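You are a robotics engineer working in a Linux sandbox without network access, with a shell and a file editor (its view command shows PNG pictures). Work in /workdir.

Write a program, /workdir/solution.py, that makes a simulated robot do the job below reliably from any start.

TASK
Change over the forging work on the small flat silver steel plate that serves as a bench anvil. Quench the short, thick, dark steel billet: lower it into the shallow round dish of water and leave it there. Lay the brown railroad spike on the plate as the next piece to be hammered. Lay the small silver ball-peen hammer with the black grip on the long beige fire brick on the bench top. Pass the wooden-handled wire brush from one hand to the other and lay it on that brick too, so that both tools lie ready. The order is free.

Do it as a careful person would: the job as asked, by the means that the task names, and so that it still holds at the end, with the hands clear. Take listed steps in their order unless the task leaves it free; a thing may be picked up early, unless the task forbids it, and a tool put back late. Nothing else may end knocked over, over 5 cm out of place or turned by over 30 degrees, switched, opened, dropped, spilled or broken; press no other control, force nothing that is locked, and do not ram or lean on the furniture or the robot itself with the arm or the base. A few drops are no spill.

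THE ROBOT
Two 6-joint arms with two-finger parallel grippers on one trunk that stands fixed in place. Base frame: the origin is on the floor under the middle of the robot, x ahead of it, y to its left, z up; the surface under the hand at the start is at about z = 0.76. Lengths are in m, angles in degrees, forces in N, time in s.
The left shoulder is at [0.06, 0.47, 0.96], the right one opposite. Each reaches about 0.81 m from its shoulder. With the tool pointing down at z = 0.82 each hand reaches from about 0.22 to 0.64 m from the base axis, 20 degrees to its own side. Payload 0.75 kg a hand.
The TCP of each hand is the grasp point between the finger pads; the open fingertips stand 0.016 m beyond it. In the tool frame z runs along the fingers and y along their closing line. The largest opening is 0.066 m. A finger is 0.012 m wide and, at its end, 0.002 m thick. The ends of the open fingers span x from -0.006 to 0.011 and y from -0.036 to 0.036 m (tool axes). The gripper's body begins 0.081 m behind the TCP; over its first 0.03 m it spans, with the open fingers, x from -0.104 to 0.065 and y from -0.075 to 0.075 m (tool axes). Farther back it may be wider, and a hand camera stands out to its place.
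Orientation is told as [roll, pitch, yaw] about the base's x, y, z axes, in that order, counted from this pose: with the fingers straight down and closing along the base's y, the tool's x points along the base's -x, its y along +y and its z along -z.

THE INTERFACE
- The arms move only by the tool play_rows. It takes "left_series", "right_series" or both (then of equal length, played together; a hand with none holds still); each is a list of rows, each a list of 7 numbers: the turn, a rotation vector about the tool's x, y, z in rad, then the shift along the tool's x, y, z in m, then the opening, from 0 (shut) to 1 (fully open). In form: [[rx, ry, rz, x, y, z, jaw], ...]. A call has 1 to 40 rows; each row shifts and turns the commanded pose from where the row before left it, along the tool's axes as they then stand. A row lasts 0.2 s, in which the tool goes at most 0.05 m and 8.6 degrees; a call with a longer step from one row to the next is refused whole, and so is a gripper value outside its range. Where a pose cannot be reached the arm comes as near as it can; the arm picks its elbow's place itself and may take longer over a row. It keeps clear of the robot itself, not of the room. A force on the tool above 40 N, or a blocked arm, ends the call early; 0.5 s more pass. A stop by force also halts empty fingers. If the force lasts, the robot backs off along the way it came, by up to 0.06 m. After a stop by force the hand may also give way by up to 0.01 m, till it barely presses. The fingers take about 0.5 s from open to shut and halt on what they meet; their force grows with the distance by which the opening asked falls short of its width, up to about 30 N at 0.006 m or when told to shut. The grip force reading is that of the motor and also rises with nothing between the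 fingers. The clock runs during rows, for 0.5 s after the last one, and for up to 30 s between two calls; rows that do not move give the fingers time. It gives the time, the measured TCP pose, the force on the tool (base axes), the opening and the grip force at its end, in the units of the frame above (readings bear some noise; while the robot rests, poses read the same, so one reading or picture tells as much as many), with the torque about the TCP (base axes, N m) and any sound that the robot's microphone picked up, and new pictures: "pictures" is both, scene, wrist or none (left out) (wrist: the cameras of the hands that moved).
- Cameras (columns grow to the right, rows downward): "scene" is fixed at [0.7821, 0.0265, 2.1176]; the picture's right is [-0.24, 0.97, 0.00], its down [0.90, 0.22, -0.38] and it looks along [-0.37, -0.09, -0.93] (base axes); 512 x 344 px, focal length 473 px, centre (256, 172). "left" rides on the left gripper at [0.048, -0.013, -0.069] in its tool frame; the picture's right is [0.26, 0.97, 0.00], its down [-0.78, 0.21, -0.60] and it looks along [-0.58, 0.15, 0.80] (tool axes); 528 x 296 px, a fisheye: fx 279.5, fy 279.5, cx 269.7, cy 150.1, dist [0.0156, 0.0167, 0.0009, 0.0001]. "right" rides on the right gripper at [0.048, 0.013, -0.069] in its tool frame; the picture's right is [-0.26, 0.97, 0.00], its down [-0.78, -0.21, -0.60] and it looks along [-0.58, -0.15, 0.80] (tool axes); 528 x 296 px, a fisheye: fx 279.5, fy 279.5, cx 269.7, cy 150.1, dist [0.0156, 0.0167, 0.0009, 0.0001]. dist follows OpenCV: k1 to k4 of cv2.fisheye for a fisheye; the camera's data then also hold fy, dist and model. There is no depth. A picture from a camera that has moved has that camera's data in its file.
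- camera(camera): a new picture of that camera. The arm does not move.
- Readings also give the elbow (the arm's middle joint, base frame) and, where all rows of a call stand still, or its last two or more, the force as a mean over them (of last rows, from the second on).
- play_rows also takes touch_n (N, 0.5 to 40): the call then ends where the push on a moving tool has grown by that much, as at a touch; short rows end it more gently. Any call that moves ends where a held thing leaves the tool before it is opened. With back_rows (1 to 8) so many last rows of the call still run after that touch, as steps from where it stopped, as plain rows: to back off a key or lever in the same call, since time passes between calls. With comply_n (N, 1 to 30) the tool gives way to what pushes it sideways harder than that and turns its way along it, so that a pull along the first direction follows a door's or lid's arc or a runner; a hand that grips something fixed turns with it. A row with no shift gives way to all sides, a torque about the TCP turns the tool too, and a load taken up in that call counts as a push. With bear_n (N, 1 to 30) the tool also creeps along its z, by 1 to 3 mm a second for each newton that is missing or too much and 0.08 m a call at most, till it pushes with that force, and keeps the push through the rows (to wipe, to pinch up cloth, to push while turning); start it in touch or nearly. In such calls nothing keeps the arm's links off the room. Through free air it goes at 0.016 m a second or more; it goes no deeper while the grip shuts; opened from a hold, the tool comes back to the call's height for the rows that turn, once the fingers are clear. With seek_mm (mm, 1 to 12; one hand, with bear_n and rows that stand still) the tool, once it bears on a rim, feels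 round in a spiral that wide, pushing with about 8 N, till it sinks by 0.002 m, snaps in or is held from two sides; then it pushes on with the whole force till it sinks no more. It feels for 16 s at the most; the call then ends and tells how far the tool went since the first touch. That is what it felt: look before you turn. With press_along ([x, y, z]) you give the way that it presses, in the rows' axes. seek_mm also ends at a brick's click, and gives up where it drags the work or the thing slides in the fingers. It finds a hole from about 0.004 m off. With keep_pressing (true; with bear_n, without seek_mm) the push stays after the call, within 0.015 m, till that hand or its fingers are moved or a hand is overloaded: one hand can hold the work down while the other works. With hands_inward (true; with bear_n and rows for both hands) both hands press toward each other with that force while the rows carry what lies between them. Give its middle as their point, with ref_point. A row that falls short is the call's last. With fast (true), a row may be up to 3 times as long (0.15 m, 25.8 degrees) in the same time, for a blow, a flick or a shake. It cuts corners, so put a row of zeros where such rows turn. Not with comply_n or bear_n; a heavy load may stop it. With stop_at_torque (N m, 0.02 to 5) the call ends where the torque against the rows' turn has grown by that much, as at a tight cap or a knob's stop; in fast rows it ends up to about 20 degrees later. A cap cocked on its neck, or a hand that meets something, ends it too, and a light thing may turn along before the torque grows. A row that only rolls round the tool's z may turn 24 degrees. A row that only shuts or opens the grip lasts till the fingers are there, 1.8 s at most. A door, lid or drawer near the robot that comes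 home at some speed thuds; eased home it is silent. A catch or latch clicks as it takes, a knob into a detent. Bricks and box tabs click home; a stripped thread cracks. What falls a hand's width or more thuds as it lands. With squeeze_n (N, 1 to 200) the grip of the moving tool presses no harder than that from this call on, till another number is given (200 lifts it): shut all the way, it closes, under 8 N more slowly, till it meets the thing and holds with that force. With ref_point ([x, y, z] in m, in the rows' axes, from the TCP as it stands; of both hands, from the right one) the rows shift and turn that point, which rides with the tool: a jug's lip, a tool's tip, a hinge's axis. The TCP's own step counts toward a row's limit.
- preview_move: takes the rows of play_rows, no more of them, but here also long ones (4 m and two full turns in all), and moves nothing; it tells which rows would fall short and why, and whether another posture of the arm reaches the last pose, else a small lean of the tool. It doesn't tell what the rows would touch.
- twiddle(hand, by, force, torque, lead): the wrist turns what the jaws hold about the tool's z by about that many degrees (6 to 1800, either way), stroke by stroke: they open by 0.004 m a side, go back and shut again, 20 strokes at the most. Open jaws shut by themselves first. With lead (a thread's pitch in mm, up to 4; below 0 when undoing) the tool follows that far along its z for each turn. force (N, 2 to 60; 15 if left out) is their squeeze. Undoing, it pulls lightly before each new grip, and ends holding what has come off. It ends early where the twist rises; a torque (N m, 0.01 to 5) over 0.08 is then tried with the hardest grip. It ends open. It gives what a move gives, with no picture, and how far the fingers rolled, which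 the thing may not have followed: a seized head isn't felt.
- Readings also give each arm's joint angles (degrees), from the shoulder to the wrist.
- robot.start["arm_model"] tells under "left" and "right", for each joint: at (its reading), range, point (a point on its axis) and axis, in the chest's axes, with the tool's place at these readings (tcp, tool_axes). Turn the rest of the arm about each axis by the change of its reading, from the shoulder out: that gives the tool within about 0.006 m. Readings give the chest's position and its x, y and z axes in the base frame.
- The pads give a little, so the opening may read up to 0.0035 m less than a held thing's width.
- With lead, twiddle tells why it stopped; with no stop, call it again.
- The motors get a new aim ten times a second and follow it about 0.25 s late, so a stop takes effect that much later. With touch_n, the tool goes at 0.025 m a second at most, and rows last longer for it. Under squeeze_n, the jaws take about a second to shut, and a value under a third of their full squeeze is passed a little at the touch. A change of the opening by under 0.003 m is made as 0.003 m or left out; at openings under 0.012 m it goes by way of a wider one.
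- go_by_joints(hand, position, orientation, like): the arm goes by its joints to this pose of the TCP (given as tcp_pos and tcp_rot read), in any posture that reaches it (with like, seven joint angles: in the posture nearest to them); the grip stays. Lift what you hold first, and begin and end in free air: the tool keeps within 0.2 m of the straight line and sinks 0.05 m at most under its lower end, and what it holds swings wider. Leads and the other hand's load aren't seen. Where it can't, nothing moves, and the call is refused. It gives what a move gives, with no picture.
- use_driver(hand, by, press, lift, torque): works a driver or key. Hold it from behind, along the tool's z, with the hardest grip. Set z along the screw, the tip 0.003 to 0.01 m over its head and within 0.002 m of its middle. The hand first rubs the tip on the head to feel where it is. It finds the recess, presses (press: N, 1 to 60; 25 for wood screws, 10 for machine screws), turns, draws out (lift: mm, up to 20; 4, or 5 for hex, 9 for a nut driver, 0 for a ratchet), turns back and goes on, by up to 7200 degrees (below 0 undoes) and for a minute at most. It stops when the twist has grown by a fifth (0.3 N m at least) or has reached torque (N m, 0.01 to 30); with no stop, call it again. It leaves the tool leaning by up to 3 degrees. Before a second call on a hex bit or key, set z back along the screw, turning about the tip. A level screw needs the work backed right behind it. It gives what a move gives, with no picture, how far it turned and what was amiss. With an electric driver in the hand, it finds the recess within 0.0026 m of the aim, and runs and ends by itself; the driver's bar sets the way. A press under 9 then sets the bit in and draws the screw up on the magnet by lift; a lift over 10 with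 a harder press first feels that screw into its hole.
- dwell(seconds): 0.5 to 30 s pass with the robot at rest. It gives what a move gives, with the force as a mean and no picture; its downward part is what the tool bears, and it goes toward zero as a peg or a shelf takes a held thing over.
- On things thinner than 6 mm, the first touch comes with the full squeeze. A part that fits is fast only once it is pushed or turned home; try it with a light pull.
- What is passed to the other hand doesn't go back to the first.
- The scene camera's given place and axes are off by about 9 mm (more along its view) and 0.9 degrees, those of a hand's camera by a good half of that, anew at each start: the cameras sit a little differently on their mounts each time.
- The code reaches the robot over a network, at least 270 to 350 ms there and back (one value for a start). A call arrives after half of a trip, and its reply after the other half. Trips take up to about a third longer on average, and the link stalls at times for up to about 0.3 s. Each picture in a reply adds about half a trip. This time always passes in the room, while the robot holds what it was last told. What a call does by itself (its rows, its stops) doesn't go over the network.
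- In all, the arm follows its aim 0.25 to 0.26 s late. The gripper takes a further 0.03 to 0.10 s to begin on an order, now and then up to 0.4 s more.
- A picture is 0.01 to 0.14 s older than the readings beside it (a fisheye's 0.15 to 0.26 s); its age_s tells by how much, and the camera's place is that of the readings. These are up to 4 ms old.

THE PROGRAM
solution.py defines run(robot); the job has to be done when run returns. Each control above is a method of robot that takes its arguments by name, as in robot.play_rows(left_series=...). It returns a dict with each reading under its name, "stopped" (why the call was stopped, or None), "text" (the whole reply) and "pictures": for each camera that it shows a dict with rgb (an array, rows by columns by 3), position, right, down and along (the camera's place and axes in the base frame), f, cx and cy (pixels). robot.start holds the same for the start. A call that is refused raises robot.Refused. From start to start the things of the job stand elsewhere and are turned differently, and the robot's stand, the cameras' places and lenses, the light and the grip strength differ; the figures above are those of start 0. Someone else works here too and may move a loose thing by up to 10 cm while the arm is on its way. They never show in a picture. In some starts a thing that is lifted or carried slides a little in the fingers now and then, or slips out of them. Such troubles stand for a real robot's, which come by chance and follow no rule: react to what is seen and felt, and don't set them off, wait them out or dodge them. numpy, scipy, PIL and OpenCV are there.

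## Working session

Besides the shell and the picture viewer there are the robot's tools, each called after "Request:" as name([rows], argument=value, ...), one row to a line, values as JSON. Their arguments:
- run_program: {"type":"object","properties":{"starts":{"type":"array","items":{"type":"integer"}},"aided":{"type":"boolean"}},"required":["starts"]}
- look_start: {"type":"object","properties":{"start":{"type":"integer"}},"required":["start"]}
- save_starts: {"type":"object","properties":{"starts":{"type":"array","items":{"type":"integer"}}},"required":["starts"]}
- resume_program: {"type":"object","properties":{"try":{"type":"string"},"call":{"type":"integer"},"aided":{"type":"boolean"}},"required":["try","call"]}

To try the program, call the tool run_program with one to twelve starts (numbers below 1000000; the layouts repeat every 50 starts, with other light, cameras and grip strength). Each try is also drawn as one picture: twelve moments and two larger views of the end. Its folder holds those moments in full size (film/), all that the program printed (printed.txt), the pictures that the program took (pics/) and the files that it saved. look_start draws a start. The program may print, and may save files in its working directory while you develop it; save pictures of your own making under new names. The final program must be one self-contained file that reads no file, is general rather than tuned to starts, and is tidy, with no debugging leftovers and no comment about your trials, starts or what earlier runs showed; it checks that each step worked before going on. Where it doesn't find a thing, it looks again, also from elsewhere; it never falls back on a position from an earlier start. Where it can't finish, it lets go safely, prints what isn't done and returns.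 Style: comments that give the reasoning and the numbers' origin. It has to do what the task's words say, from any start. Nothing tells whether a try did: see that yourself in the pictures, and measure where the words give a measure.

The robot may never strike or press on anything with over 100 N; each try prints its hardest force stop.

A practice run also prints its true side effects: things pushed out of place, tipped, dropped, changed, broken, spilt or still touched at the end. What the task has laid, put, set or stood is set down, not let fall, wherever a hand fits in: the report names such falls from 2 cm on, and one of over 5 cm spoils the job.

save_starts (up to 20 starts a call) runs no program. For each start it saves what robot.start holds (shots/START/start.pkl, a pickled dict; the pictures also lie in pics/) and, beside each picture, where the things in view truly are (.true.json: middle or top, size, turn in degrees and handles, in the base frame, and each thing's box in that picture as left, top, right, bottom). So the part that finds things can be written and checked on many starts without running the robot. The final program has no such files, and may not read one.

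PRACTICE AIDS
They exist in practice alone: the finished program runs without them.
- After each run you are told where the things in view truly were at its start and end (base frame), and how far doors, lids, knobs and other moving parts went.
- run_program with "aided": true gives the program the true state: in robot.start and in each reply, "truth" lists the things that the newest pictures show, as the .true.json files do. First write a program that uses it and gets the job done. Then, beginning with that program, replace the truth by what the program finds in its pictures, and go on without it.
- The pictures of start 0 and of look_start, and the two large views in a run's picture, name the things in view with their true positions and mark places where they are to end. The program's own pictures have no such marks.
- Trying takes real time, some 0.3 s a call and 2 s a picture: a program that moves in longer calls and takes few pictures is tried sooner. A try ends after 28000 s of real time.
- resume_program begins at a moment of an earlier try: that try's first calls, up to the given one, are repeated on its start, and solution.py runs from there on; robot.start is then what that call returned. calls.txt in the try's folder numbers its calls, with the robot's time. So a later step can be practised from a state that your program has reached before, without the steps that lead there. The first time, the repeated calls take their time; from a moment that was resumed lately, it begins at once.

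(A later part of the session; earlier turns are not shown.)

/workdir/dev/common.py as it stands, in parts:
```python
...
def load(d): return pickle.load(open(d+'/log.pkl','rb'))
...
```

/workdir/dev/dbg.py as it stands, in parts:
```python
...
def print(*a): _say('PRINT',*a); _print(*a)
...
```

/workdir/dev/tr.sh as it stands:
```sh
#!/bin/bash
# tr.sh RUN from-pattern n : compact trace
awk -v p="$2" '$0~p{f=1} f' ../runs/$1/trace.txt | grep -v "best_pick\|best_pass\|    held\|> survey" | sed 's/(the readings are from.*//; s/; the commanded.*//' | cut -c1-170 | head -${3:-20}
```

Request:
run_program(starts=[83,85,88,103,106,110,115,116,125,131,134,136], aided=true)

```text
start 83: the program ran to its end; ended at 389 s after 178 calls; force stops 0; side effects: none; picture: runs/026_start83/film.png
truly, at the start (base frame, m): steel billet middle [0.42, 0.02, 0.779], turned -90.0 degrees; flux dish middle [0.511, 0.202, 0.781], turned 44.0 degrees; railroad spike middle [0.334, -0.003, 0.768], turned 104.0 degrees; steel plate middle [0.42, 0.02, 0.764], turned -90.0 degrees; ball-peen hammer middle [0.31, -0.294, 0.77], turned -90.0 degrees; large fire brick middle [0.513, -0.27, 0.792], turned 84.0 degrees; wire brush middle [0.249, 0.192, 0.78], turned 88.0 degrees; pipe wrench middle [0.728, 0.165, 0.773], turned -90.0 degrees
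truly, at the end (base frame, m): flux dish middle [0.513, 0.196, 0.781], turned 46.0 degrees; railroad spike middle [0.418, 0.012, 0.776], turned 91.0 degrees; steel plate middle [0.42, 0.02, 0.764], turned -90.0 degrees; ball-peen hammer middle [0.482, -0.289, 0.833], turned -97.0 degrees; large fire brick middle [0.513, -0.27, 0.792], turned 84.0 degrees; wire brush middle [0.545, -0.285, 0.844], turned 77.0 degrees
truly, parts that move: right bench drawer slides from 0 (shut) to 330 (open) mm: 0 at the start, 0 to 0 on the way, 0 at the end; wrench jaw slides from -12 (shut) to 30 (open) mm: -0 at the start, -0 to -0 on the way, -0 at the end; wrench nut turns from -1080 (shut) to 2700 (open) degrees: -0 at the start, -0 to -0 on the way, -0 at the end; box jaw tongs rein turns from -7 (shut) to 28 (open) degrees: -0.1 at the start, -0.1 to -0.1 on the way, -0.1 at the end; left bench drawer slides from 0 (shut) to 330 (open) mm: 0 at the start, 0 to 0 on the way, 0 at the end
Trouble: the brush has slipped out of the left hand.

start 85: the program ran to its end; ended at 711 s after 230 calls; force stops 0; side effects: brush on the floor; brush was dropped, not set down; wire brush was let fall 77 cm into its place; picture: runs/026_start85/film.png
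truly, at the start (base frame, m): steel billet middle [0.42, 0.07, 0.779], turned -90.0 degrees; flux dish middle [0.46, 0.284, 0.781], turned 106.0 degrees; railroad spike middle [0.275, -0.014, 0.768], turned 68.0 degrees; steel plate middle [0.42, 0.07, 0.764], turned -90.0 degrees; ball-peen hammer middle [0.31, -0.244, 0.77], turned -90.0 degrees; large fire brick middle [0.545, -0.295, 0.792], turned -52.0 degrees; wire brush middle [0.263, 0.232, 0.78], turned 102.0 degrees; pipe wrench middle [0.728, 0.215, 0.773], turned -90.0 degrees; wrench nut middle [0.753, 0.085, 0.777], turned to -0.0 degrees (shut -1080.0, open 2700.0); wrench jaw middle [0.738, 0.032, 0.777], slid to -0.0 (shut -0.012, open 0.03)
truly, at the end (base frame, m): flux dish middle [0.464, 0.282, 0.781], turned 106.0 degrees; railroad spike middle [0.417, 0.061, 0.776], turned 90.0 degrees; steel plate middle [0.42, 0.07, 0.764], turned -90.0 degrees; ball-peen hammer middle [0.536, -0.337, 0.833], turned -54.0 degrees; large fire brick middle [0.545, -0.295, 0.792], turned -52.0 degrees; wire brush middle [0.043, 0.362, 0.018], turned 110.0 degrees
truly, parts that move: wrench nut turns from -1080 (shut) to 2700 (open) degrees: -0 at the start, -0 to -0 on the way, -0 at the end; wrench jaw slides from -12 (shut) to 30 (open) mm: -0 at the start, -0 to -0 on the way, -0 at the end; right bench drawer slides from 0 (shut) to 330 (open) mm: 0 at the start, 0 to 0 on the way, 0 at the end; grinding wheel turns from 0 (shut) to 360 (open) degrees: 0 at the start, 0 to 0 on the way, 0 at the end; left bench drawer slides from 0 (shut) to 330 (open) mm: 0 at the start, 0 to 0 on the way, 0 at the end; box jaw tongs rein turns from -7 (shut) to 28 (open) degrees: -0.1 at the start, -0.1 to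 -0.1 on the way, -0.1 at the end; forge door turns from 0 (shut) to 100 (open) degrees: 0 at the start, 0 to 0 on the way, 0 at the end; igniter button slides from 0 (shut) to 8 (open) mm: -0 at the start, -0 to -0 on the way, -0 at the end
Trouble: the brush has slipped out of the left hand.
Trouble: the brush isn't to be seen.
Trouble: the brush isn't to be seen.
Trouble: the brush isn't to be seen.
Trouble: the brush isn't to be seen.
Trouble: the brush isn't to be seen.
Trouble: the brush isn't to be seen.
Not done: the brush isn't seen to lie on the brick.

start 88: the program ran to its end; ended at 454 s after 205 calls; force stops 5, the hardest at 41 N; side effects: none; picture: runs/026_start88/film.png
truly, at the start (base frame, m): steel billet middle [0.42, 0.07, 0.779], turned -90.0 degrees; flux dish middle [0.406, 0.375, 0.781], turned 22.0 degrees; railroad spike middle [0.338, 0.085, 0.768], turned -87.0 degrees; steel plate middle [0.42, 0.07, 0.764], turned -90.0 degrees; ball-peen hammer middle [0.31, -0.244, 0.77], turned -90.0 degrees; large fire brick middle [0.453, -0.281, 0.792], turned 81.0 degrees; wire brush middle [0.254, 0.272, 0.78], turned 85.0 degrees
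truly, at the end (base frame, m): flux dish middle [0.421, 0.378, 0.781], turned 21.0 degrees; railroad spike middle [0.431, 0.072, 0.776], turned -90.0 degrees; steel plate middle [0.42, 0.07, 0.764], turned -90.0 degrees; ball-peen hammer middle [0.42, -0.298, 0.833], turned -101.0 degrees; large fire brick middle [0.453, -0.281, 0.792], turned 81.0 degrees; wire brush middle [0.489, -0.304, 0.838], turned 74.0 degrees
truly, parts that move: right bench drawer slides from 0 (shut) to 330 (open) mm: 0 at the start, 0 to 0 on the way, 0 at the end; wrench jaw slides from -12 (shut) to 30 (open) mm: -0 at the start, -0 to -0 on the way, -0 at the end; left bench drawer slides from 0 (shut) to 330 (open) mm: 0 at the start, 0 to 0 on the way, 0 at the end; wrench nut turns from -1080 (shut) to 2700 (open) degrees: -0 at the start, -0 to -0 on the way, -0 at the end; box jaw tongs rein turns from -7 (shut) to 28 (open) degrees: -0.1 at the start, -0.1 to -0.1 on the way, -0.1 at the end; igniter button slides from 0 (shut) to 8 (open) mm: -0 at the start, -0 to -0 on the way, -0 at the end; forge door turns from 0 (shut) to 100 (open) degrees: 0 at the start, 0 to 0 on the way, 0 at the end
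Trouble: the brush has slipped out of the left hand.
Trouble: the brush has slipped out of the left hand.
Trouble: the left hand is held up.

start 103: the program ran to its end; ended at 321 s after 153 calls; force stops 0; side effects: none; picture: runs/026_start103/film.png
truly, at the start (base frame, m): steel billet middle [0.42, 0.07, 0.779], turned -90.0 degrees; flux dish middle [0.485, 0.315, 0.781], turned -179.0 degrees; railroad spike middle [0.321, 0.059, 0.768], turned 91.0 degrees; steel plate middle [0.42, 0.07, 0.764], turned -90.0 degrees; ball-peen hammer middle [0.31, -0.244, 0.77], turned -90.0 degrees; large fire brick middle [0.52, -0.283, 0.792], turned -66.0 degrees; wire brush middle [0.27, 0.2, 0.78], turned -90.0 degrees; right bench drawer middle [0.378, -0.27, 0.644], slid to 0.0 (shut 0.0, open 0.33)
truly, at the end (base frame, m): flux dish middle [0.486, 0.314, 0.781], turned -179.0 degrees; railroad spike middle [0.416, 0.061, 0.776], turned 90.0 degrees; steel plate middle [0.42, 0.07, 0.764], turned -90.0 degrees; ball-peen hammer middle [0.506, -0.325, 0.833], turned -67.0 degrees; large fire brick middle [0.52, -0.283, 0.792], turned -66.0 degrees; wire brush middle [0.548, -0.247, 0.844], turned -73.0 degrees
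truly, parts that move: right bench drawer slides from 0 (shut) to 330 (open) mm: 0 at the start, 0 to 0 on the way, 0 at the end; wrench jaw slides from -12 (shut) to 30 (open) mm: -0 at the start, -0 to -0 on the way, -0 at the end; wrench nut turns from -1080 (shut) to 2700 (open) degrees: -0 at the start, -0 to -0 on the way, -0 at the end; left bench drawer slides from 0 (shut) to 330 (open) mm: 0 at the start, 0 to 0 on the way, 0 at the end; grinding wheel turns from 0 (shut) to 360 (open) degrees: 0 at the start, 0 to 0 on the way, 0 at the end; box jaw tongs rein turns from -7 (shut) to 28 (open) degrees: -0.1 at the start, -0.1 to -0.1 on the way, -0.1 at the end; forge door turns from 0 (shut) to 100 (open) degrees: 0 at the start, 0 to 0 on the way, 0 at the end
Trouble: the brush has slipped out of the left hand.

start 106: the program ran to its end; ended at 380 s after 173 calls; force stops 0; side effects: none; picture: runs/026_start106/film.png
truly, at the start (base frame, m): steel billet middle [0.42, 0.07, 0.779], turned -90.0 degrees; flux dish middle [0.527, 0.237, 0.781], turned 78.0 degrees; railroad spike middle [0.323, 0.109, 0.768], turned 93.0 degrees; steel plate middle [0.42, 0.07, 0.764], turned -90.0 degrees; ball-peen hammer middle [0.31, -0.244, 0.77], turned -90.0 degrees; large fire brick middle [0.545, -0.207, 0.792], turned 141.0 degrees; wire brush middle [0.27, 0.2, 0.78], turned -90.0 degrees
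truly, at the end (base frame, m): flux dish middle [0.527, 0.236, 0.781], turned 79.0 degrees; railroad spike middle [0.417, 0.061, 0.776], turned 91.0 degrees; steel plate middle [0.42, 0.07, 0.764], turned -90.0 degrees; ball-peen hammer middle [0.549, -0.251, 0.833], turned -39.0 degrees; large fire brick middle [0.545, -0.207, 0.792], turned 141.0 degrees; wire brush middle [0.586, -0.191, 0.842], turned 141.0 degrees
truly, parts that move: right bench drawer slides from 0 (shut) to 330 (open) mm: 0 at the start, 0 to 0 on the way, 0 at the end; wrench jaw slides from -12 (shut) to 30 (open) mm: -0 at the start, -0 to -0 on the way, -0 at the end; wrench nut turns from -1080 (shut) to 2700 (open) degrees: -0 at the start, -0 to -0 on the way, -0 at the end; left bench drawer slides from 0 (shut) to 330 (open) mm: 0 at the start, 0 to 0 on the way, 0 at the end; box jaw tongs rein turns from -7 (shut) to 28 (open) degrees: -0.1 at the start, -0.1 to -0.1 on the way, -0.1 at the end
Trouble: the brush has slipped out of the left hand.

start 110: the program ran to its end; ended at 346 s after 164 calls; force stops 0; side effects: none; picture: runs/026_start110/film.png
truly, at the start (base frame, m): steel billet middle [0.42, 0.02, 0.779], turned -90.0 degrees; flux dish middle [0.57, 0.174, 0.781], turned -172.0 degrees; railroad spike middle [0.337, -0.001, 0.768], turned -90.0 degrees; steel plate middle [0.42, 0.02, 0.764], turned -90.0 degrees; ball-peen hammer middle [0.31, -0.294, 0.77], turned -90.0 degrees; large fire brick middle [0.508, -0.28, 0.792], turned 126.0 degrees; wire brush middle [0.26, 0.064, 0.78], turned -92.0 degrees
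truly, at the end (base frame, m): flux dish middle [0.574, 0.171, 0.781], turned -171.0 degrees; railroad spike middle [0.431, 0.018, 0.776], turned -90.0 degrees; steel plate middle [0.42, 0.02, 0.764], turned -90.0 degrees; ball-peen hammer middle [0.503, -0.322, 0.833], turned -55.0 degrees; large fire brick middle [0.508, -0.28, 0.792], turned 126.0 degrees; wire brush middle [0.548, -0.276, 0.844], turned 119.0 degrees
truly, parts that move: right bench drawer slides from 0 (shut) to 330 (open) mm: 0 at the start, 0 to 0 on the way, 0 at the end; wrench jaw slides from -12 (shut) to 30 (open) mm: -0 at the start, -0 to -0 on the way, -0 at the end; wrench nut turns from -1080 (shut) to 2700 (open) degrees: -0 at the start, -0 to -0 on the way, -0 at the end; left bench drawer slides from 0 (shut) to 330 (open) mm: 0 at the start, 0 to 0 on the way, 0 at the end; box jaw tongs rein turns from -7 (shut) to 28 (open) degrees: -0.1 at the start, -0.1 to -0.1 on the way, -0.1 at the end
Trouble: the brush has slipped out of the left hand.

start 115: the program ran to its end; ended at 391 s after 181 calls; force stops 0; side effects: none; picture: runs/026_start115/film.png
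truly, at the start (base frame, m): steel billet middle [0.42, -0.08, 0.779], turned -90.0 degrees; flux dish middle [0.474, 0.071, 0.781], turned 77.0 degrees; railroad spike middle [0.319, -0.063, 0.768], turned 90.0 degrees; steel plate middle [0.42, -0.08, 0.764], turned -90.0 degrees; ball-peen hammer middle [0.31, -0.394, 0.77], turned -90.0 degrees; large fire brick middle [0.585, -0.29, 0.792], turned -110.0 degrees; wire brush middle [0.27, 0.05, 0.78], turned -90.0 degrees; hand file middle [0.715, -0.428, 0.769], turned -91.0 degrees; right bench drawer middle [0.378, -0.42, 0.644], slid to 0.0 (shut 0.0, open 0.33); center punch middle [0.778, -0.393, 0.766], turned 3.0 degrees; wrench jaw middle [0.738, -0.118, 0.777], slid to -0.0 (shut -0.012, open 0.03)
truly, at the end (base frame, m): steel billet middle [0.477, 0.066, 0.775], turned -89.0 degrees; flux dish middle [0.477, 0.067, 0.781], turned 77.0 degrees; railroad spike middle [0.417, -0.081, 0.776], turned 90.0 degrees; steel plate middle [0.42, -0.08, 0.764], turned -90.0 degrees; ball-peen hammer middle [0.549, -0.309, 0.833], turned -110.0 degrees; large fire brick middle [0.585, -0.29, 0.792], turned -110.0 degrees; wire brush middle [0.625, -0.279, 0.838], turned -102.0 degrees; steel lid middle [0.305, 0.575, 1.113], turned -90.0 degrees; oil quench can middle [0.305, 0.575, 0.93], turned -80.0 degrees
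truly, parts that move: right bench drawer slides from 0 (shut) to 330 (open) mm: 0 at the start, 0 to 0 on the way, 0 at the end; wrench jaw slides from -12 (shut) to 30 (open) mm: -0 at the start, -0 to -0 on the way, -0 at the end; wrench nut turns from -1080 (shut) to 2700 (open) degrees: -0 at the start, -0 to -0 on the way, -0 at the end; box jaw tongs rein turns from -7 (shut) to 28 (open) degrees: -0.1 at the start, -0.1 to -0.1 on the way, -0.1 at the end; left bench drawer slides from 0 (shut) to 330 (open) mm: 0 at the start, 0 to 0 on the way, 0 at the end
Trouble: the brush has slipped out of the left hand.

start 116: the program ran to its end; ended at 377 s after 178 calls; force stops 0; side effects: none; picture: runs/026_start116/film.png
truly, at the start (base frame, m): steel billet middle [0.42, -0.08, 0.779], turned -90.0 degrees; flux dish middle [0.46, 0.179, 0.781], turned 164.0 degrees; railroad spike middle [0.292, -0.168, 0.768], turned 39.0 degrees; steel plate middle [0.42, -0.08, 0.764], turned -90.0 degrees; ball-peen hammer middle [0.31, -0.394, 0.77], turned -90.0 degrees; large fire brick middle [0.544, -0.322, 0.792], turned -79.0 degrees; wire brush middle [0.249, 0.102, 0.78], turned -89.0 degrees; hand file middle [0.715, -0.428, 0.769], turned -91.0 degrees; right bench drawer middle [0.378, -0.42, 0.644], slid to 0.0 (shut 0.0, open 0.33); center punch middle [0.778, -0.393, 0.766], turned 3.0 degrees
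truly, at the end (base frame, m): steel billet middle [0.463, 0.175, 0.775], turned -60.0 degrees; flux dish middle [0.463, 0.176, 0.781], turned 164.0 degrees; railroad spike middle [0.418, -0.082, 0.776], turned 89.0 degrees; steel plate middle [0.42, -0.08, 0.764], turned -90.0 degrees; ball-peen hammer middle [0.522, -0.354, 0.833], turned -80.0 degrees; large fire brick middle [0.544, -0.322, 0.792], turned -79.0 degrees; wire brush middle [0.582, -0.293, 0.842], turned -79.0 degrees; steel lid middle [0.305, 0.575, 1.113], turned -90.0 degrees; oil quench can middle [0.305, 0.575, 0.93], turned -80.0 degrees
truly, parts that move: right bench drawer slides from 0 (shut) to 330 (open) mm: 0 at the start, 0 to 0 on the way, 0 at the end; wrench jaw slides from -12 (shut) to 30 (open) mm: -0 at the start, -0 to -0 on the way, -0 at the end; wrench nut turns from -1080 (shut) to 2700 (open) degrees: -0 at the start, -0 to -0 on the way, -0 at the end; box jaw tongs rein turns from -7 (shut) to 28 (open) degrees: -0.1 at the start, -0.1 to -0.1 on the way, -0.1 at the end; left bench drawer slides from 0 (shut) to 330 (open) mm: 0 at the start, 0 to 0 on the way, 0 at the end; forge door turns from 0 (shut) to 100 (open) degrees: 0 at the start, 0 to 0 on the way, 0 at the end; igniter button slides from 0 (shut) to 8 (open) mm: -0 at the start, -0 to -0 on the way, -0 at the end
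Trouble: the brush has slipped out of the left hand.

start 125: the program ran to its end; ended at 850 s after 279 calls; force stops 0; side effects: brush on the floor; brush was dropped, not set down; picture: runs/026_start125/film.png
truly, at the start (base frame, m): steel billet middle [0.42, -0.03, 0.779], turned -90.0 degrees; flux dish middle [0.421, 0.201, 0.781], turned -113.0 degrees; railroad spike middle [0.342, -0.121, 0.768], turned 84.0 degrees; steel plate middle [0.42, -0.03, 0.764], turned -90.0 degrees; ball-peen hammer middle [0.31, -0.344, 0.77], turned -90.0 degrees; large fire brick middle [0.558, -0.231, 0.792], turned -38.0 degrees; wire brush middle [0.254, 0.222, 0.78], turned -92.0 degrees
truly, at the end (base frame, m): flux dish middle [0.422, 0.2, 0.781], turned -113.0 degrees; railroad spike middle [0.417, -0.031, 0.776], turned 90.0 degrees; steel plate middle [0.42, -0.03, 0.764], turned -90.0 degrees; ball-peen hammer middle [0.566, -0.275, 0.833], turned -39.0 degrees; large fire brick middle [0.558, -0.231, 0.792], turned -38.0 degrees; wire brush middle [-0.429, 0.005, 0.018], turned 143.0 degrees
truly, parts that move: right bench drawer slides from 0 (shut) to 330 (open) mm: 0 at the start, 0 to 0 on the way, 0 at the end; wrench jaw slides from -12 (shut) to 30 (open) mm: -0 at the start, -0 to -0 on the way, -0 at the end; wrench nut turns from -1080 (shut) to 2700 (open) degrees: -0 at the start, -0 to -0 on the way, -0 at the end; box jaw tongs rein turns from -7 (shut) to 28 (open) degrees: -0.1 at the start, -0.1 to -0.1 on the way, -0.1 at the end; left bench drawer slides from 0 (shut) to 330 (open) mm: 0 at the start, 0 to 0 on the way, 0 at the end; igniter button slides from 0 (shut) to 8 (open) mm: -0 at the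 start, -0 to -0 on the way, -0 at the end; forge door turns from 0 (shut) to 100 (open) degrees: 0 at the start, 0 to 0 on the way, 0 at the end; grinder switch turns from -22 (shut) to 22 (open) degrees: -22 at the start, -22 to -22 on the way, -22 at the end
Trouble: the brush has slipped out of the left hand.
Trouble: the brush isn't to be seen.
Trouble: no way was found to take the brush to the brick.
Trouble: the brush isn't to be seen.
Trouble: the brush isn't to be seen.
Trouble: the brush isn't to be seen.
Trouble: the brush isn't to be seen.
Not done: the brush isn't seen to lie on the brick.

start 131: the program ran to its end; ended at 855 s after 275 calls; force stops 0; side effects: brush on the floor; picture: runs/026_start131/film.png
truly, at the start (base frame, m): steel billet middle [0.42, -0.03, 0.779], turned -90.0 degrees; flux dish middle [0.415, 0.141, 0.781], turned 59.0 degrees; railroad spike middle [0.323, -0.058, 0.768], turned -78.0 degrees; steel plate middle [0.42, -0.03, 0.764], turned -90.0 degrees; ball-peen hammer middle [0.31, -0.344, 0.77], turned -90.0 degrees; large fire brick middle [0.504, -0.336, 0.792], turned -152.0 degrees; wire brush middle [0.258, 0.053, 0.78], turned 90.0 degrees; right bench drawer middle [0.378, -0.37, 0.644], slid to 0.0 (shut 0.0, open 0.33)
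truly, at the end (base frame, m): flux dish middle [0.415, 0.141, 0.781], turned 59.0 degrees; railroad spike middle [0.43, -0.022, 0.776], turned -90.0 degrees; steel plate middle [0.419, -0.03, 0.764], turned -90.0 degrees; ball-peen hammer middle [0.467, -0.318, 0.833], turned -154.0 degrees; large fire brick middle [0.504, -0.336, 0.792], turned -152.0 degrees; wire brush middle [0.111, 0.235, 0.014], turned 167.0 degrees
truly, parts that move: right bench drawer slides from 0 (shut) to 330 (open) mm: 0 at the start, 0 to 0 on the way, 0 at the end; wrench jaw slides from -12 (shut) to 30 (open) mm: -0 at the start, -0 to -0 on the way, -0 at the end; wrench nut turns from -1080 (shut) to 2700 (open) degrees: -0 at the start, -0 to -0 on the way, -0 at the end; box jaw tongs rein turns from -7 (shut) to 28 (open) degrees: -0.1 at the start, -0.1 to -0.1 on the way, -0.1 at the end; left bench drawer slides from 0 (shut) to 330 (open) mm: 0 at the start, 0 to 0 on the way, 0 at the end; igniter button slides from 0 (shut) to 8 (open) mm: -0 at the start, -0 to -0 on the way, -0 at the end; forge door turns from 0 (shut) to 100 (open) degrees: 0 at the start, 0 to 0 on the way, 0 at the end; grinder switch turns from -22 (shut) to 22 (open) degrees: -22 at the start, -22 to -22 on the way, -22 at the end
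Trouble: the brush has slipped out of the left hand.
Trouble: no way was found to take the brush to the brick.
Trouble: the brush isn't to be seen.
Trouble: the brush isn't to be seen.
Trouble: the brush isn't to be seen.
Trouble: the brush isn't to be seen.
Trouble: the brush isn't to be seen.
Not done: the brush isn't seen to lie on the brick.

start 134: the program ran to its end; ended at 411 s after 188 calls; force stops 0; side effects: none; picture: runs/026_start134/film.png
truly, at the start (base frame, m): steel billet middle [0.42, -0.03, 0.779], turned -90.0 degrees; flux dish middle [0.509, 0.232, 0.781], turned -153.0 degrees; railroad spike middle [0.304, -0.096, 0.768], turned -104.0 degrees; steel plate middle [0.42, -0.03, 0.764], turned -90.0 degrees; ball-peen hammer middle [0.31, -0.344, 0.77], turned -90.0 degrees; large fire brick middle [0.554, -0.26, 0.792], turned 137.0 degrees; wire brush middle [0.25, 0.186, 0.78], turned 84.0 degrees
truly, at the end (base frame, m): steel billet middle [0.511, 0.232, 0.775], turned -60.0 degrees; flux dish middle [0.51, 0.231, 0.781], turned -153.0 degrees; railroad spike middle [0.431, -0.021, 0.776], turned -90.0 degrees; steel plate middle [0.42, -0.03, 0.764], turned -90.0 degrees; ball-peen hammer middle [0.553, -0.301, 0.833], turned -45.0 degrees; large fire brick middle [0.554, -0.26, 0.792], turned 137.0 degrees; wire brush middle [0.562, -0.22, 0.844], turned -43.0 degrees
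truly, parts that move: right bench drawer slides from 0 (shut) to 330 (open) mm: 0 at the start, 0 to 0 on the way, 0 at the end; wrench jaw slides from -12 (shut) to 30 (open) mm: -0 at the start, -0 to -0 on the way, -0 at the end; wrench nut turns from -1080 (shut) to 2700 (open) degrees: -0 at the start, -0 to -0 on the way, -0 at the end; box jaw tongs rein turns from -7 (shut) to 28 (open) degrees: -0.1 at the start, -0.1 to -0.1 on the way, -0.1 at the end; left bench drawer slides from 0 (shut) to 330 (open) mm: 0 at the start, 0 to 0 on the way, 0 at the end; forge door turns from 0 (shut) to 100 (open) degrees: 0 at the start, 0 to 0 on the way, 0 at the end; igniter button slides from 0 (shut) to 8 (open) mm: -0 at the start, -0 to -0 on the way, -0 at the end
Trouble: the brush has slipped out of the left hand.

start 136: the program ran to its end; ended at 305 s after 145 calls; force stops 0; side effects: none; picture: runs/026_start136/film.png
truly, at the start (base frame, m): steel billet middle [0.42, 0.07, 0.779], turned -90.0 degrees; flux dish middle [0.422, 0.321, 0.781], turned -104.0 degrees; railroad spike middle [0.337, 0.049, 0.768], turned -90.0 degrees; steel plate middle [0.42, 0.07, 0.764], turned -90.0 degrees; ball-peen hammer middle [0.31, -0.244, 0.77], turned -90.0 degrees; large fire brick middle [0.492, -0.288, 0.792], turned -132.0 degrees; wire brush middle [0.268, 0.101, 0.78], turned -89.0 degrees; right bench drawer middle [0.378, -0.27, 0.644], slid to 0.0 (shut 0.0, open 0.33)
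truly, at the end (base frame, m): flux dish middle [0.425, 0.319, 0.781], turned -104.0 degrees; railroad spike middle [0.429, 0.071, 0.776], turned -90.0 degrees; steel plate middle [0.42, 0.07, 0.764], turned -90.0 degrees; ball-peen hammer middle [0.451, -0.286, 0.833], turned -133.0 degrees; large fire brick middle [0.492, -0.288, 0.792], turned -132.0 degrees; wire brush middle [0.537, -0.29, 0.844], turned -132.0 degrees
truly, parts that move: right bench drawer slides from 0 (shut) to 330 (open) mm: 0 at the start, 0 to 0 on the way, 0 at the end; wrench jaw slides from -12 (shut) to 30 (open) mm: -0 at the start, -0 to -0 on the way, -0 at the end; wrench nut turns from -1080 (shut) to 2700 (open) degrees: -0 at the start, -0 to -0 on the way, -0 at the end; grinding wheel turns from 0 (shut) to 360 (open) degrees: 0 at the start, 0 to 0 on the way, 0 at the end; box jaw tongs rein turns from -7 (shut) to 28 (open) degrees: -0.1 at the start, -0.1 to -0.1 on the way, -0.1 at the end
Trouble: the brush has slipped out of the left hand.
```

```bash
cd /workdir/dev && for s in 83 85 88 103 106 110 115 116 125 131 134 136; do echo "== $s $(grep -m1 'choose brush' ../runs/026_start$s/trace.txt | cut -c25-90) $(grep -m1 'FORCED' ../runs/026_start$s/trace.txt | cut -c1-70) | $(grep -A6 -m1 'has slipped' ../runs/026_start$s/trace.txt | grep -m1 'search brush' | cut -c10-90)"; done; ./tr.sh 026_start88 "FORCED" 40; ./tr.sh 026_start131 "draw_in" 14;  ./tr.sh 026_start125 "FORCED" 40 | grep -B3 -A3 "True\|no way"
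```

```text
== 83  (Way(3.2,left,[85 0 37 0 -26 0],[360 -67 806 90 -0 0]),None)  49 t106 FORCED DROP brush [278 191 808 88 1 2] | search brush (scene) True shape0 [243 192 760 72 0 0] last -0.00
== 85  (Way(4.1,left,[85 0 36 0 -14 0],[360 -67 798 90 -0 0]),None)  58 t140 FORCED DROP brush [290 241 809 101 1 2] | search brush (scene) False last -0.00
== 88  (Way(4.4,left,[85 0 37 0 -26 0],[360 -67 806 90 -0 0]),None)  | search brush (scene) True shape3 [310 289 760 85 0 0] last 0.58
== 103  (Way(4.7,left,[15 0 37 0 35 0],[360 7 806 -90 -0 0]),None)  50 t108 FORCED DROP brush [277 208 797 -89 -2 -2] | search brush (scene) True shape0 [278 214 760 -90 0 0] last 0.01
== 106  (Way(4.9,left,[85 0 37 0 -26 0],[360 -67 806 90 -0 0]),None)  58 t132 FORCED DROP brush [281 205 871 -90 -3 -1] | search brush (scene) True shape1 [274 285 760 -128 0 0] last 0.01
== 110  (Way(5.5,left,[15 0 37 180 -26 0],[360 7 806 -90 -0 0]),None)  57 t128 FORCED DROP brush [300 71 785 -92 -2 -2] | search brush (scene) True shape0 [304 78 760 -115 0 0] last 0.15
== 115  (Way(4.1,left,[15 0 37 0 35 0],[360 7 806 -90 -0 0]),None)  49 t108 FORCED DROP brush [281 61 786 -90 -3 -2] | search brush (scene) True shape2 [298 72 760 -110 0 0] last 0.01
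== 116  (Way(5.8,left,[85 0 36 0 -14 0],[350 -66 806 75 -0 0]),None)  58 t125 FORCED DROP brush [306 106 866 -89 -2 -1] | search brush (scene) True shape1 [322 122 760 -123 0 0] last -0.00
== 125  (Way(5.1,left,[85 0 37 0 -26 0],[360 -67 806 90 -0 0]),None)  61 t139 FORCED DROP brush [305 228 872 -92 -2 -1] | search brush (scene) False last -0.03
== 131  (Way(5.0,left,[85 0 37 0 -26 0],[330 -67 806 90 -0 0]),None)  59 t141 FORCED DROP brush [305 107 827 91 1 2] | search brush (scene) True shape2 [222 114 760 67 0 0] last -0.01
== 134  (Way(3.6,left,[85 0 37 0 -26 0],[360 -67 798 90 -0 0]),None)  58 t138 FORCED DROP brush [300 155 807 87 1 2] | search brush (scene) True shape0 [300 162 760 90 0 0] last -0.01
== 136  (Way(1.5,left,[15 0 37 0 35 0],[360 7 806 -90 -0 0]),None)  49 t103 FORCED DROP brush [291 110 789 -88 -2 -2] | search brush (scene) True shape0 [286 116 760 -85 0 0] last 0.05
 58 t138 > draw_in left
 58 t138 > hand_over left
 59 t141 FORCED DROP brush [305 107 827 91 1 2]
 61 t144 PRINT Trouble: the brush has slipped out of the left hand.
 65 t0   search brush (scene) True shape2 [222 114 760 67 0 0] last -0.01
 65 t0 > look_for brush [225 113 760 69 -0 0]
 67 t0   search brush (left) True shape2 [223 117 760 62 0 0] last 0.00
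 67 t0 > transfer brush
 67 t0   choose brush -> (Way(6.4,left,[85 0 25 180 46 0],[360 -67 806 90 -0 0]),None)
 68 t177 SOUND thud, thud
 69 t0   still brush (left) False found -0.26 rival 0.02 share 0.89 [222 117 760 62 0 0] [199 219 760 82 -0 0]
 71 t0   still brush (scene) False found -0.37 rival -0.12 share 1.00 [222 117 760 62 0 0] [335 103 760 65 -0 0]
 71 t0   search brush (scene) False last -0.02
 71 t0 > look_for brush [222 117 760 62 0 0]
```

```bash
cd /workdir/dev && ./tr.sh 026_start88 "choose brush" 50;  grep -n -B4 "no way" ../runs/026_start125/trace.txt | cut -c1-150; python3 - <<'EOF'
import pickle,numpy as np
for s in (83,85,106,116,125,131,134,103):
    L=pickle.load(open(f'../runs/026_start{s}/log.pkl','rb'))
    i=int([l for l in open(f'../runs/026_start{s}/trace.txt') if 'FORCED' in l][0].split()[0])
    print(s)
    for k in range(i-2,i+5):
        t=[(t['centre'],t['yaw'],t['tilt'],t['foot_top_z']) for t in L[k][1].get('truth') or [] if 'brush' in t['name']]
        print('   ',k,L[k][1].get('t'),L[k][1].get('left_grip_width'),t)
EOF
```

```text
 32 t0   choose brush -> (Way(4.4,left,[85 0 37 0 -26 0],[360 -67 806 90 -0 0]),None)
 44 t0 > grasp left brush [85 0 37 0 -26 0]
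 46 t98 > draw_in left
 47 t100 > hand_over left
 48 t104 STOP stopped in row 6 (left hand): the held thing left the tool
 48 t104 PRINT Trouble: the brush has slipped out of the left hand.
 52 t0   search brush (scene) True shape3 [310 289 760 85 0 0] last 0.58
 52 t0 > look_for brush [310 287 760 86 -0 0]
 54 t0   search brush (left) True shape3 [314 287 760 85 0 0] last 0.43
 54 t0 > transfer brush
 54 t0   choose brush -> (Way(11.0,left,[15 0 25 180 -26 0],[360 7 806 -90 -0 0]),None)
 60 t0 > grasp left brush [15 0 25 180 -26 0]
 62 t148 > draw_in left
 62 t148 > hand_over left
 63 t152 STOP stopped in row 12 (left hand): the held thing left the tool
 63 t152 PRINT Trouble: the brush has slipped out of the left hand.
 67 t0   search brush (scene) True shape3 [258 244 760 95 0 0] last 0.22
 67 t0 > transfer billet
 67 t0   choose billet -> (Way(0.2,left,[0 0 22 0 20 0],[401 380 764 -61 -0 0]),None)
 73 t0 > grasp left billet [0 0 22 0 20 0]
 75 t178 > deliver left
 80 t0 > set_down left [401 380 764 -61 -0 0] dish
 85 t199 STOP stopped in row 4 (left hand): the force on the tool passed its limit at 40 N 
 87 t202 STOP stopped in row 2 (left hand): the force on the tool passed its limit at 41 N 
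 88 t204 STOP stopped in row 6 (left hand): the force on the tool passed its limit at 41 N 
 89 t206 STOP stopped in row 7 (left hand): the force on the tool passed its limit at 40 N 
 90 t208 STOP stopped in row 6 (left hand): the force on the tool passed its limit at 40 N 
 90 t208 PRINT Trouble: the left hand is held up.
 93 t217 > set_down left [520 320 760 270 0 0] bench
100 t229   land 0.781 -> -0.0027
106 t0 > transfer billet
106 t0   choose billet -> (Way(0.0,left,[0 0 21 0 10 0],[412 379 764 -91 -0 0]),None)
115 t0   still billet (left) True found 0.18 rival 0.18 share 0.71 [524 313 760 -90 -0 0] [522 319 760 -90 -0 0]
115 t0 > grasp left billet [0 0 21 0 10 0]
117 t264 > deliver left
122 t0 > set_down left [412 378 764 -91 -0 0] dish
127 t281   land 0.785 -> -0.000258
133 t0 > transfer spike
133 t0   choose spike -> (Way(0.0,left,[10 0 20 0 10 0],[417 81 768 -89 -0 0]),None)
139 t0 > grasp left spike [10 0 20 0 10 0]
141 t309 > deliver left
146 t0   still plate (left,scene) False found 0.01 rival 0.13 share 0.33 [417 75 760 -89 0 0] [406 -29 760 -77 0 0]
146 t0   stand_off left [0.4 0.1 0.8] -> [540 240 811 -67 10 0]
148 t0   still billet (scene) False found 0.31 rival 0.39 share 1.00 [415 368 764 -90 -0 0] [415 386 764 -90 -0 0]
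148 t0   search billet (scene) True shape0 [415 387 764 -90 0 0] last 0.40
151 t0   still plate (left,scene) False found 0.01 rival 0.12 share 0.33 [417 75 760 -89 0 0] [408 -29 760 -77 0 0]
151 t0 > set_down left [417 81 768 -89 0 -0] plate
157 t335   land 0.788 -> -0.00125
163 t0 > look_for brush [255 244 760 95 -0 -0]
165 t0   search brush (left) True shape3 [257 248 760 95 0 0] last -0.01
150-189 t0 > look_for brush (0.56,-0.36)
151-191 t0   search brush (right) True shape1 [698 -236 811 34 -23 0] last 0.24
152-191 t0   best_pass brush [698 -236 811 34 -23 0] left -> Way(60.0,None,None,None)
153-191 t0   best_pick brush [698 -236 811 34 -23 0] (left,right) <220> -> Way(60.0,None,None,None)
154:191 t0 PRINT Trouble: no way was found to take the brush to the brick.
83
    47 101.7 0.0291 [([0.248, 0.192, 0.78], 89.0, 0, [0.76, 0.8])]
    48 103.9 0.0291 [([0.277, 0.196, 0.798], 88.0, 2, [0.775, 0.82])]
    49 106.2 0.0291 [([0.277, 0.196, 0.828], 88.0, 2, [0.806, 0.851])]
    50 107.7 0.0371 [([0.244, 0.198, 0.78], 73.0, 0, [0.76, 0.8])]
    51 109.5 0.0 [([0.244, 0.198, 0.78], 73.0, 0, [0.76, 0.8])]
    52 111.1 0.0179 [([0.244, 0.198, 0.78], 73.0, 0, [0.76, 0.8])]
    53 113.6 0.0179 [([0.244, 0.198, 0.78], 73.0, 0, [0.76, 0.8])]
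85
    56 135.2 0.0292 [([0.263, 0.232, 0.78], 102.0, 0, [0.76, 0.8])]
    57 137.5 0.0292 [([0.288, 0.236, 0.799], 101.0, 2, [0.777, 0.822])]
    58 139.9 0.0292 [([0.289, 0.237, 0.83], 101.0, 2, [0.807, 0.852])]
    59 141.4 0.0374 [([0.057, 0.369, 0.023], 113.0, 116, [0.0, 0.047])]
    60 143.0 0.0 [([0.043, 0.362, 0.018], 110.0, 178, [-0.005, 0.041])]
    61 144.7 0.0181 [([0.043, 0.362, 0.018], 110.0, 178, [-0.005, 0.041])]
    62 147.0 0.0181 [([0.043, 0.362, 0.018], 110.0, 178, [-0.005, 0.041])]
106
    56 126.2 0.029 [([0.27, 0.2, 0.78], -90.0, 0, [0.76, 0.8])]
    57 128.1 0.029 [([0.281, 0.207, 0.796], -90.0, 2, [0.771, 0.821])]
    58 131.8 0.029 [([0.283, 0.206, 0.891], -89.0, 3, [0.865, 0.917])]
    59 133.4 0.0371 [([0.273, 0.28, 0.78], -130.0, 179, [0.758, 0.803])]
    60 135.1 0.0 [([0.273, 0.28, 0.777], -130.0, 178, [0.754, 0.801])]
    61 137.2 0.018 [([0.273, 0.28, 0.777], -130.0, 178, [0.754, 0.801])]
    62 139.8 0.018 [([0.273, 0.28, 0.777], -130.0, 178, [0.754, 0.801])]
116
    56 119.2 0.0289 [([0.249, 0.102, 0.78], -89.0, 0, [0.76, 0.8])]
    57 121.8 0.0289 [([0.306, 0.104, 0.806], -89.0, 0, [0.786, 0.826])]
    58 125.3 0.0289 [([0.305, 0.106, 0.886], -89.0, 2, [0.861, 0.912])]
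    59 126.9 0.0371 [([0.318, 0.121, 0.778], -123.0, 179, [0.755, 0.801])]
    60 128.5 0.0 [([0.318, 0.121, 0.778], -123.0, 178, [0.755, 0.801])]
    61 130.1 0.0179 [([0.318, 0.121, 0.778], -123.0, 178, [0.755, 0.801])]
    62 132.5 0.0179 [([0.318, 0.121, 0.778], -123.0, 178, [0.755, 0.801])]
125
    59 132.7 0.0293 [([0.254, 0.222, 0.78], -92.0, 0, [0.76, 0.8])]
    60 135.2 0.0293 [([0.306, 0.227, 0.808], -92.0, 1, [0.787, 0.829])]
    61 139.0 0.0293 [([0.305, 0.229, 0.892], -92.0, 3, [0.867, 0.918])]
    62 140.8 0.0372 [([0.182, 0.225, 0.62], -86.0, 131, [0.512, 0.728])]
    63 142.4 0.0 [([-0.429, 0.005, 0.018], 143.0, 178, [-0.005, 0.041])]
    64 144.2 0.018 [([-0.429, 0.005, 0.018], 143.0, 178, [-0.005, 0.041])]
    65 146.7 0.018 [([-0.429, 0.005, 0.018], 143.0, 178, [-0.005, 0.041])]
131
    57 135.8 0.048 [([0.314, 0.1, 0.78], 92.0, 0, [0.76, 0.8])]
    58 137.5 0.0293 [([0.314, 0.1, 0.78], 92.0, 0, [0.76, 0.8])]
    59 140.9 0.0293 [([0.306, 0.106, 0.848], 92.0, 2, [0.826, 0.871])]
    60 142.5 0.0374 [([0.224, 0.113, 0.774], 57.0, 101, [0.739, 0.809])]
    61 144.2 0.0 [([0.223, 0.114, 0.774], 58.0, 101, [0.739, 0.809])]
    62 145.9 0.018 [([0.223, 0.114, 0.774], 59.0, 101, [0.739, 0.808])]
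    63 148.6 0.018 [([0.223, 0.114, 0.774], 60.0, 101, [0.739, 0.808])]
134
    56 134.2 0.0294 [([0.293, 0.144, 0.78], 89.0, 0, [0.76, 0.8])]
    57 136.0 0.029 [([0.293, 0.15, 0.796], 89.0, 2, [0.774, 0.819])]
    58 138.4 0.029 [([0.295, 0.15, 0.829], 89.0, 2, [0.806, 0.851])]
    59 140.1 0.0371 [([0.295, 0.16, 0.78], 90.0, 0, [0.76, 0.8])]
    60 141.7 0.0 [([0.295, 0.16, 0.78], 90.0, 0, [0.76, 0.8])]
    61 143.1 0.0178 [([0.295, 0.16, 0.78], 90.0, 0, [0.76, 0.8])]
    62 145.5 0.0178 [([0.295, 0.16, 0.78], 90.0, 0, [0.76, 0.8])]
103
    48 103.8 0.0291 [([0.27, 0.2, 0.78], -90.0, 0, [0.76, 0.8])]
    49 105.7 0.0291 [([0.275, 0.208, 0.795], -90.0, 2, [0.772, 0.818])]
    50 108.0 0.0291 [([0.277, 0.209, 0.817], -90.0, 2, [0.794, 0.84])]
    51 109.7 0.0371 [([0.277, 0.211, 0.78], -90.0, 0, [0.76, 0.8])]
    52 111.5 0.0 [([0.277, 0.211, 0.78], -90.0, 0, [0.76, 0.8])]
    53 113.1 0.0179 [([0.277, 0.211, 0.78], -90.0, 0, [0.76, 0.8])]
    54 115.6 0.0179 [([0.277, 0.211, 0.78], -90.0, 0, [0.76, 0.8])]
```

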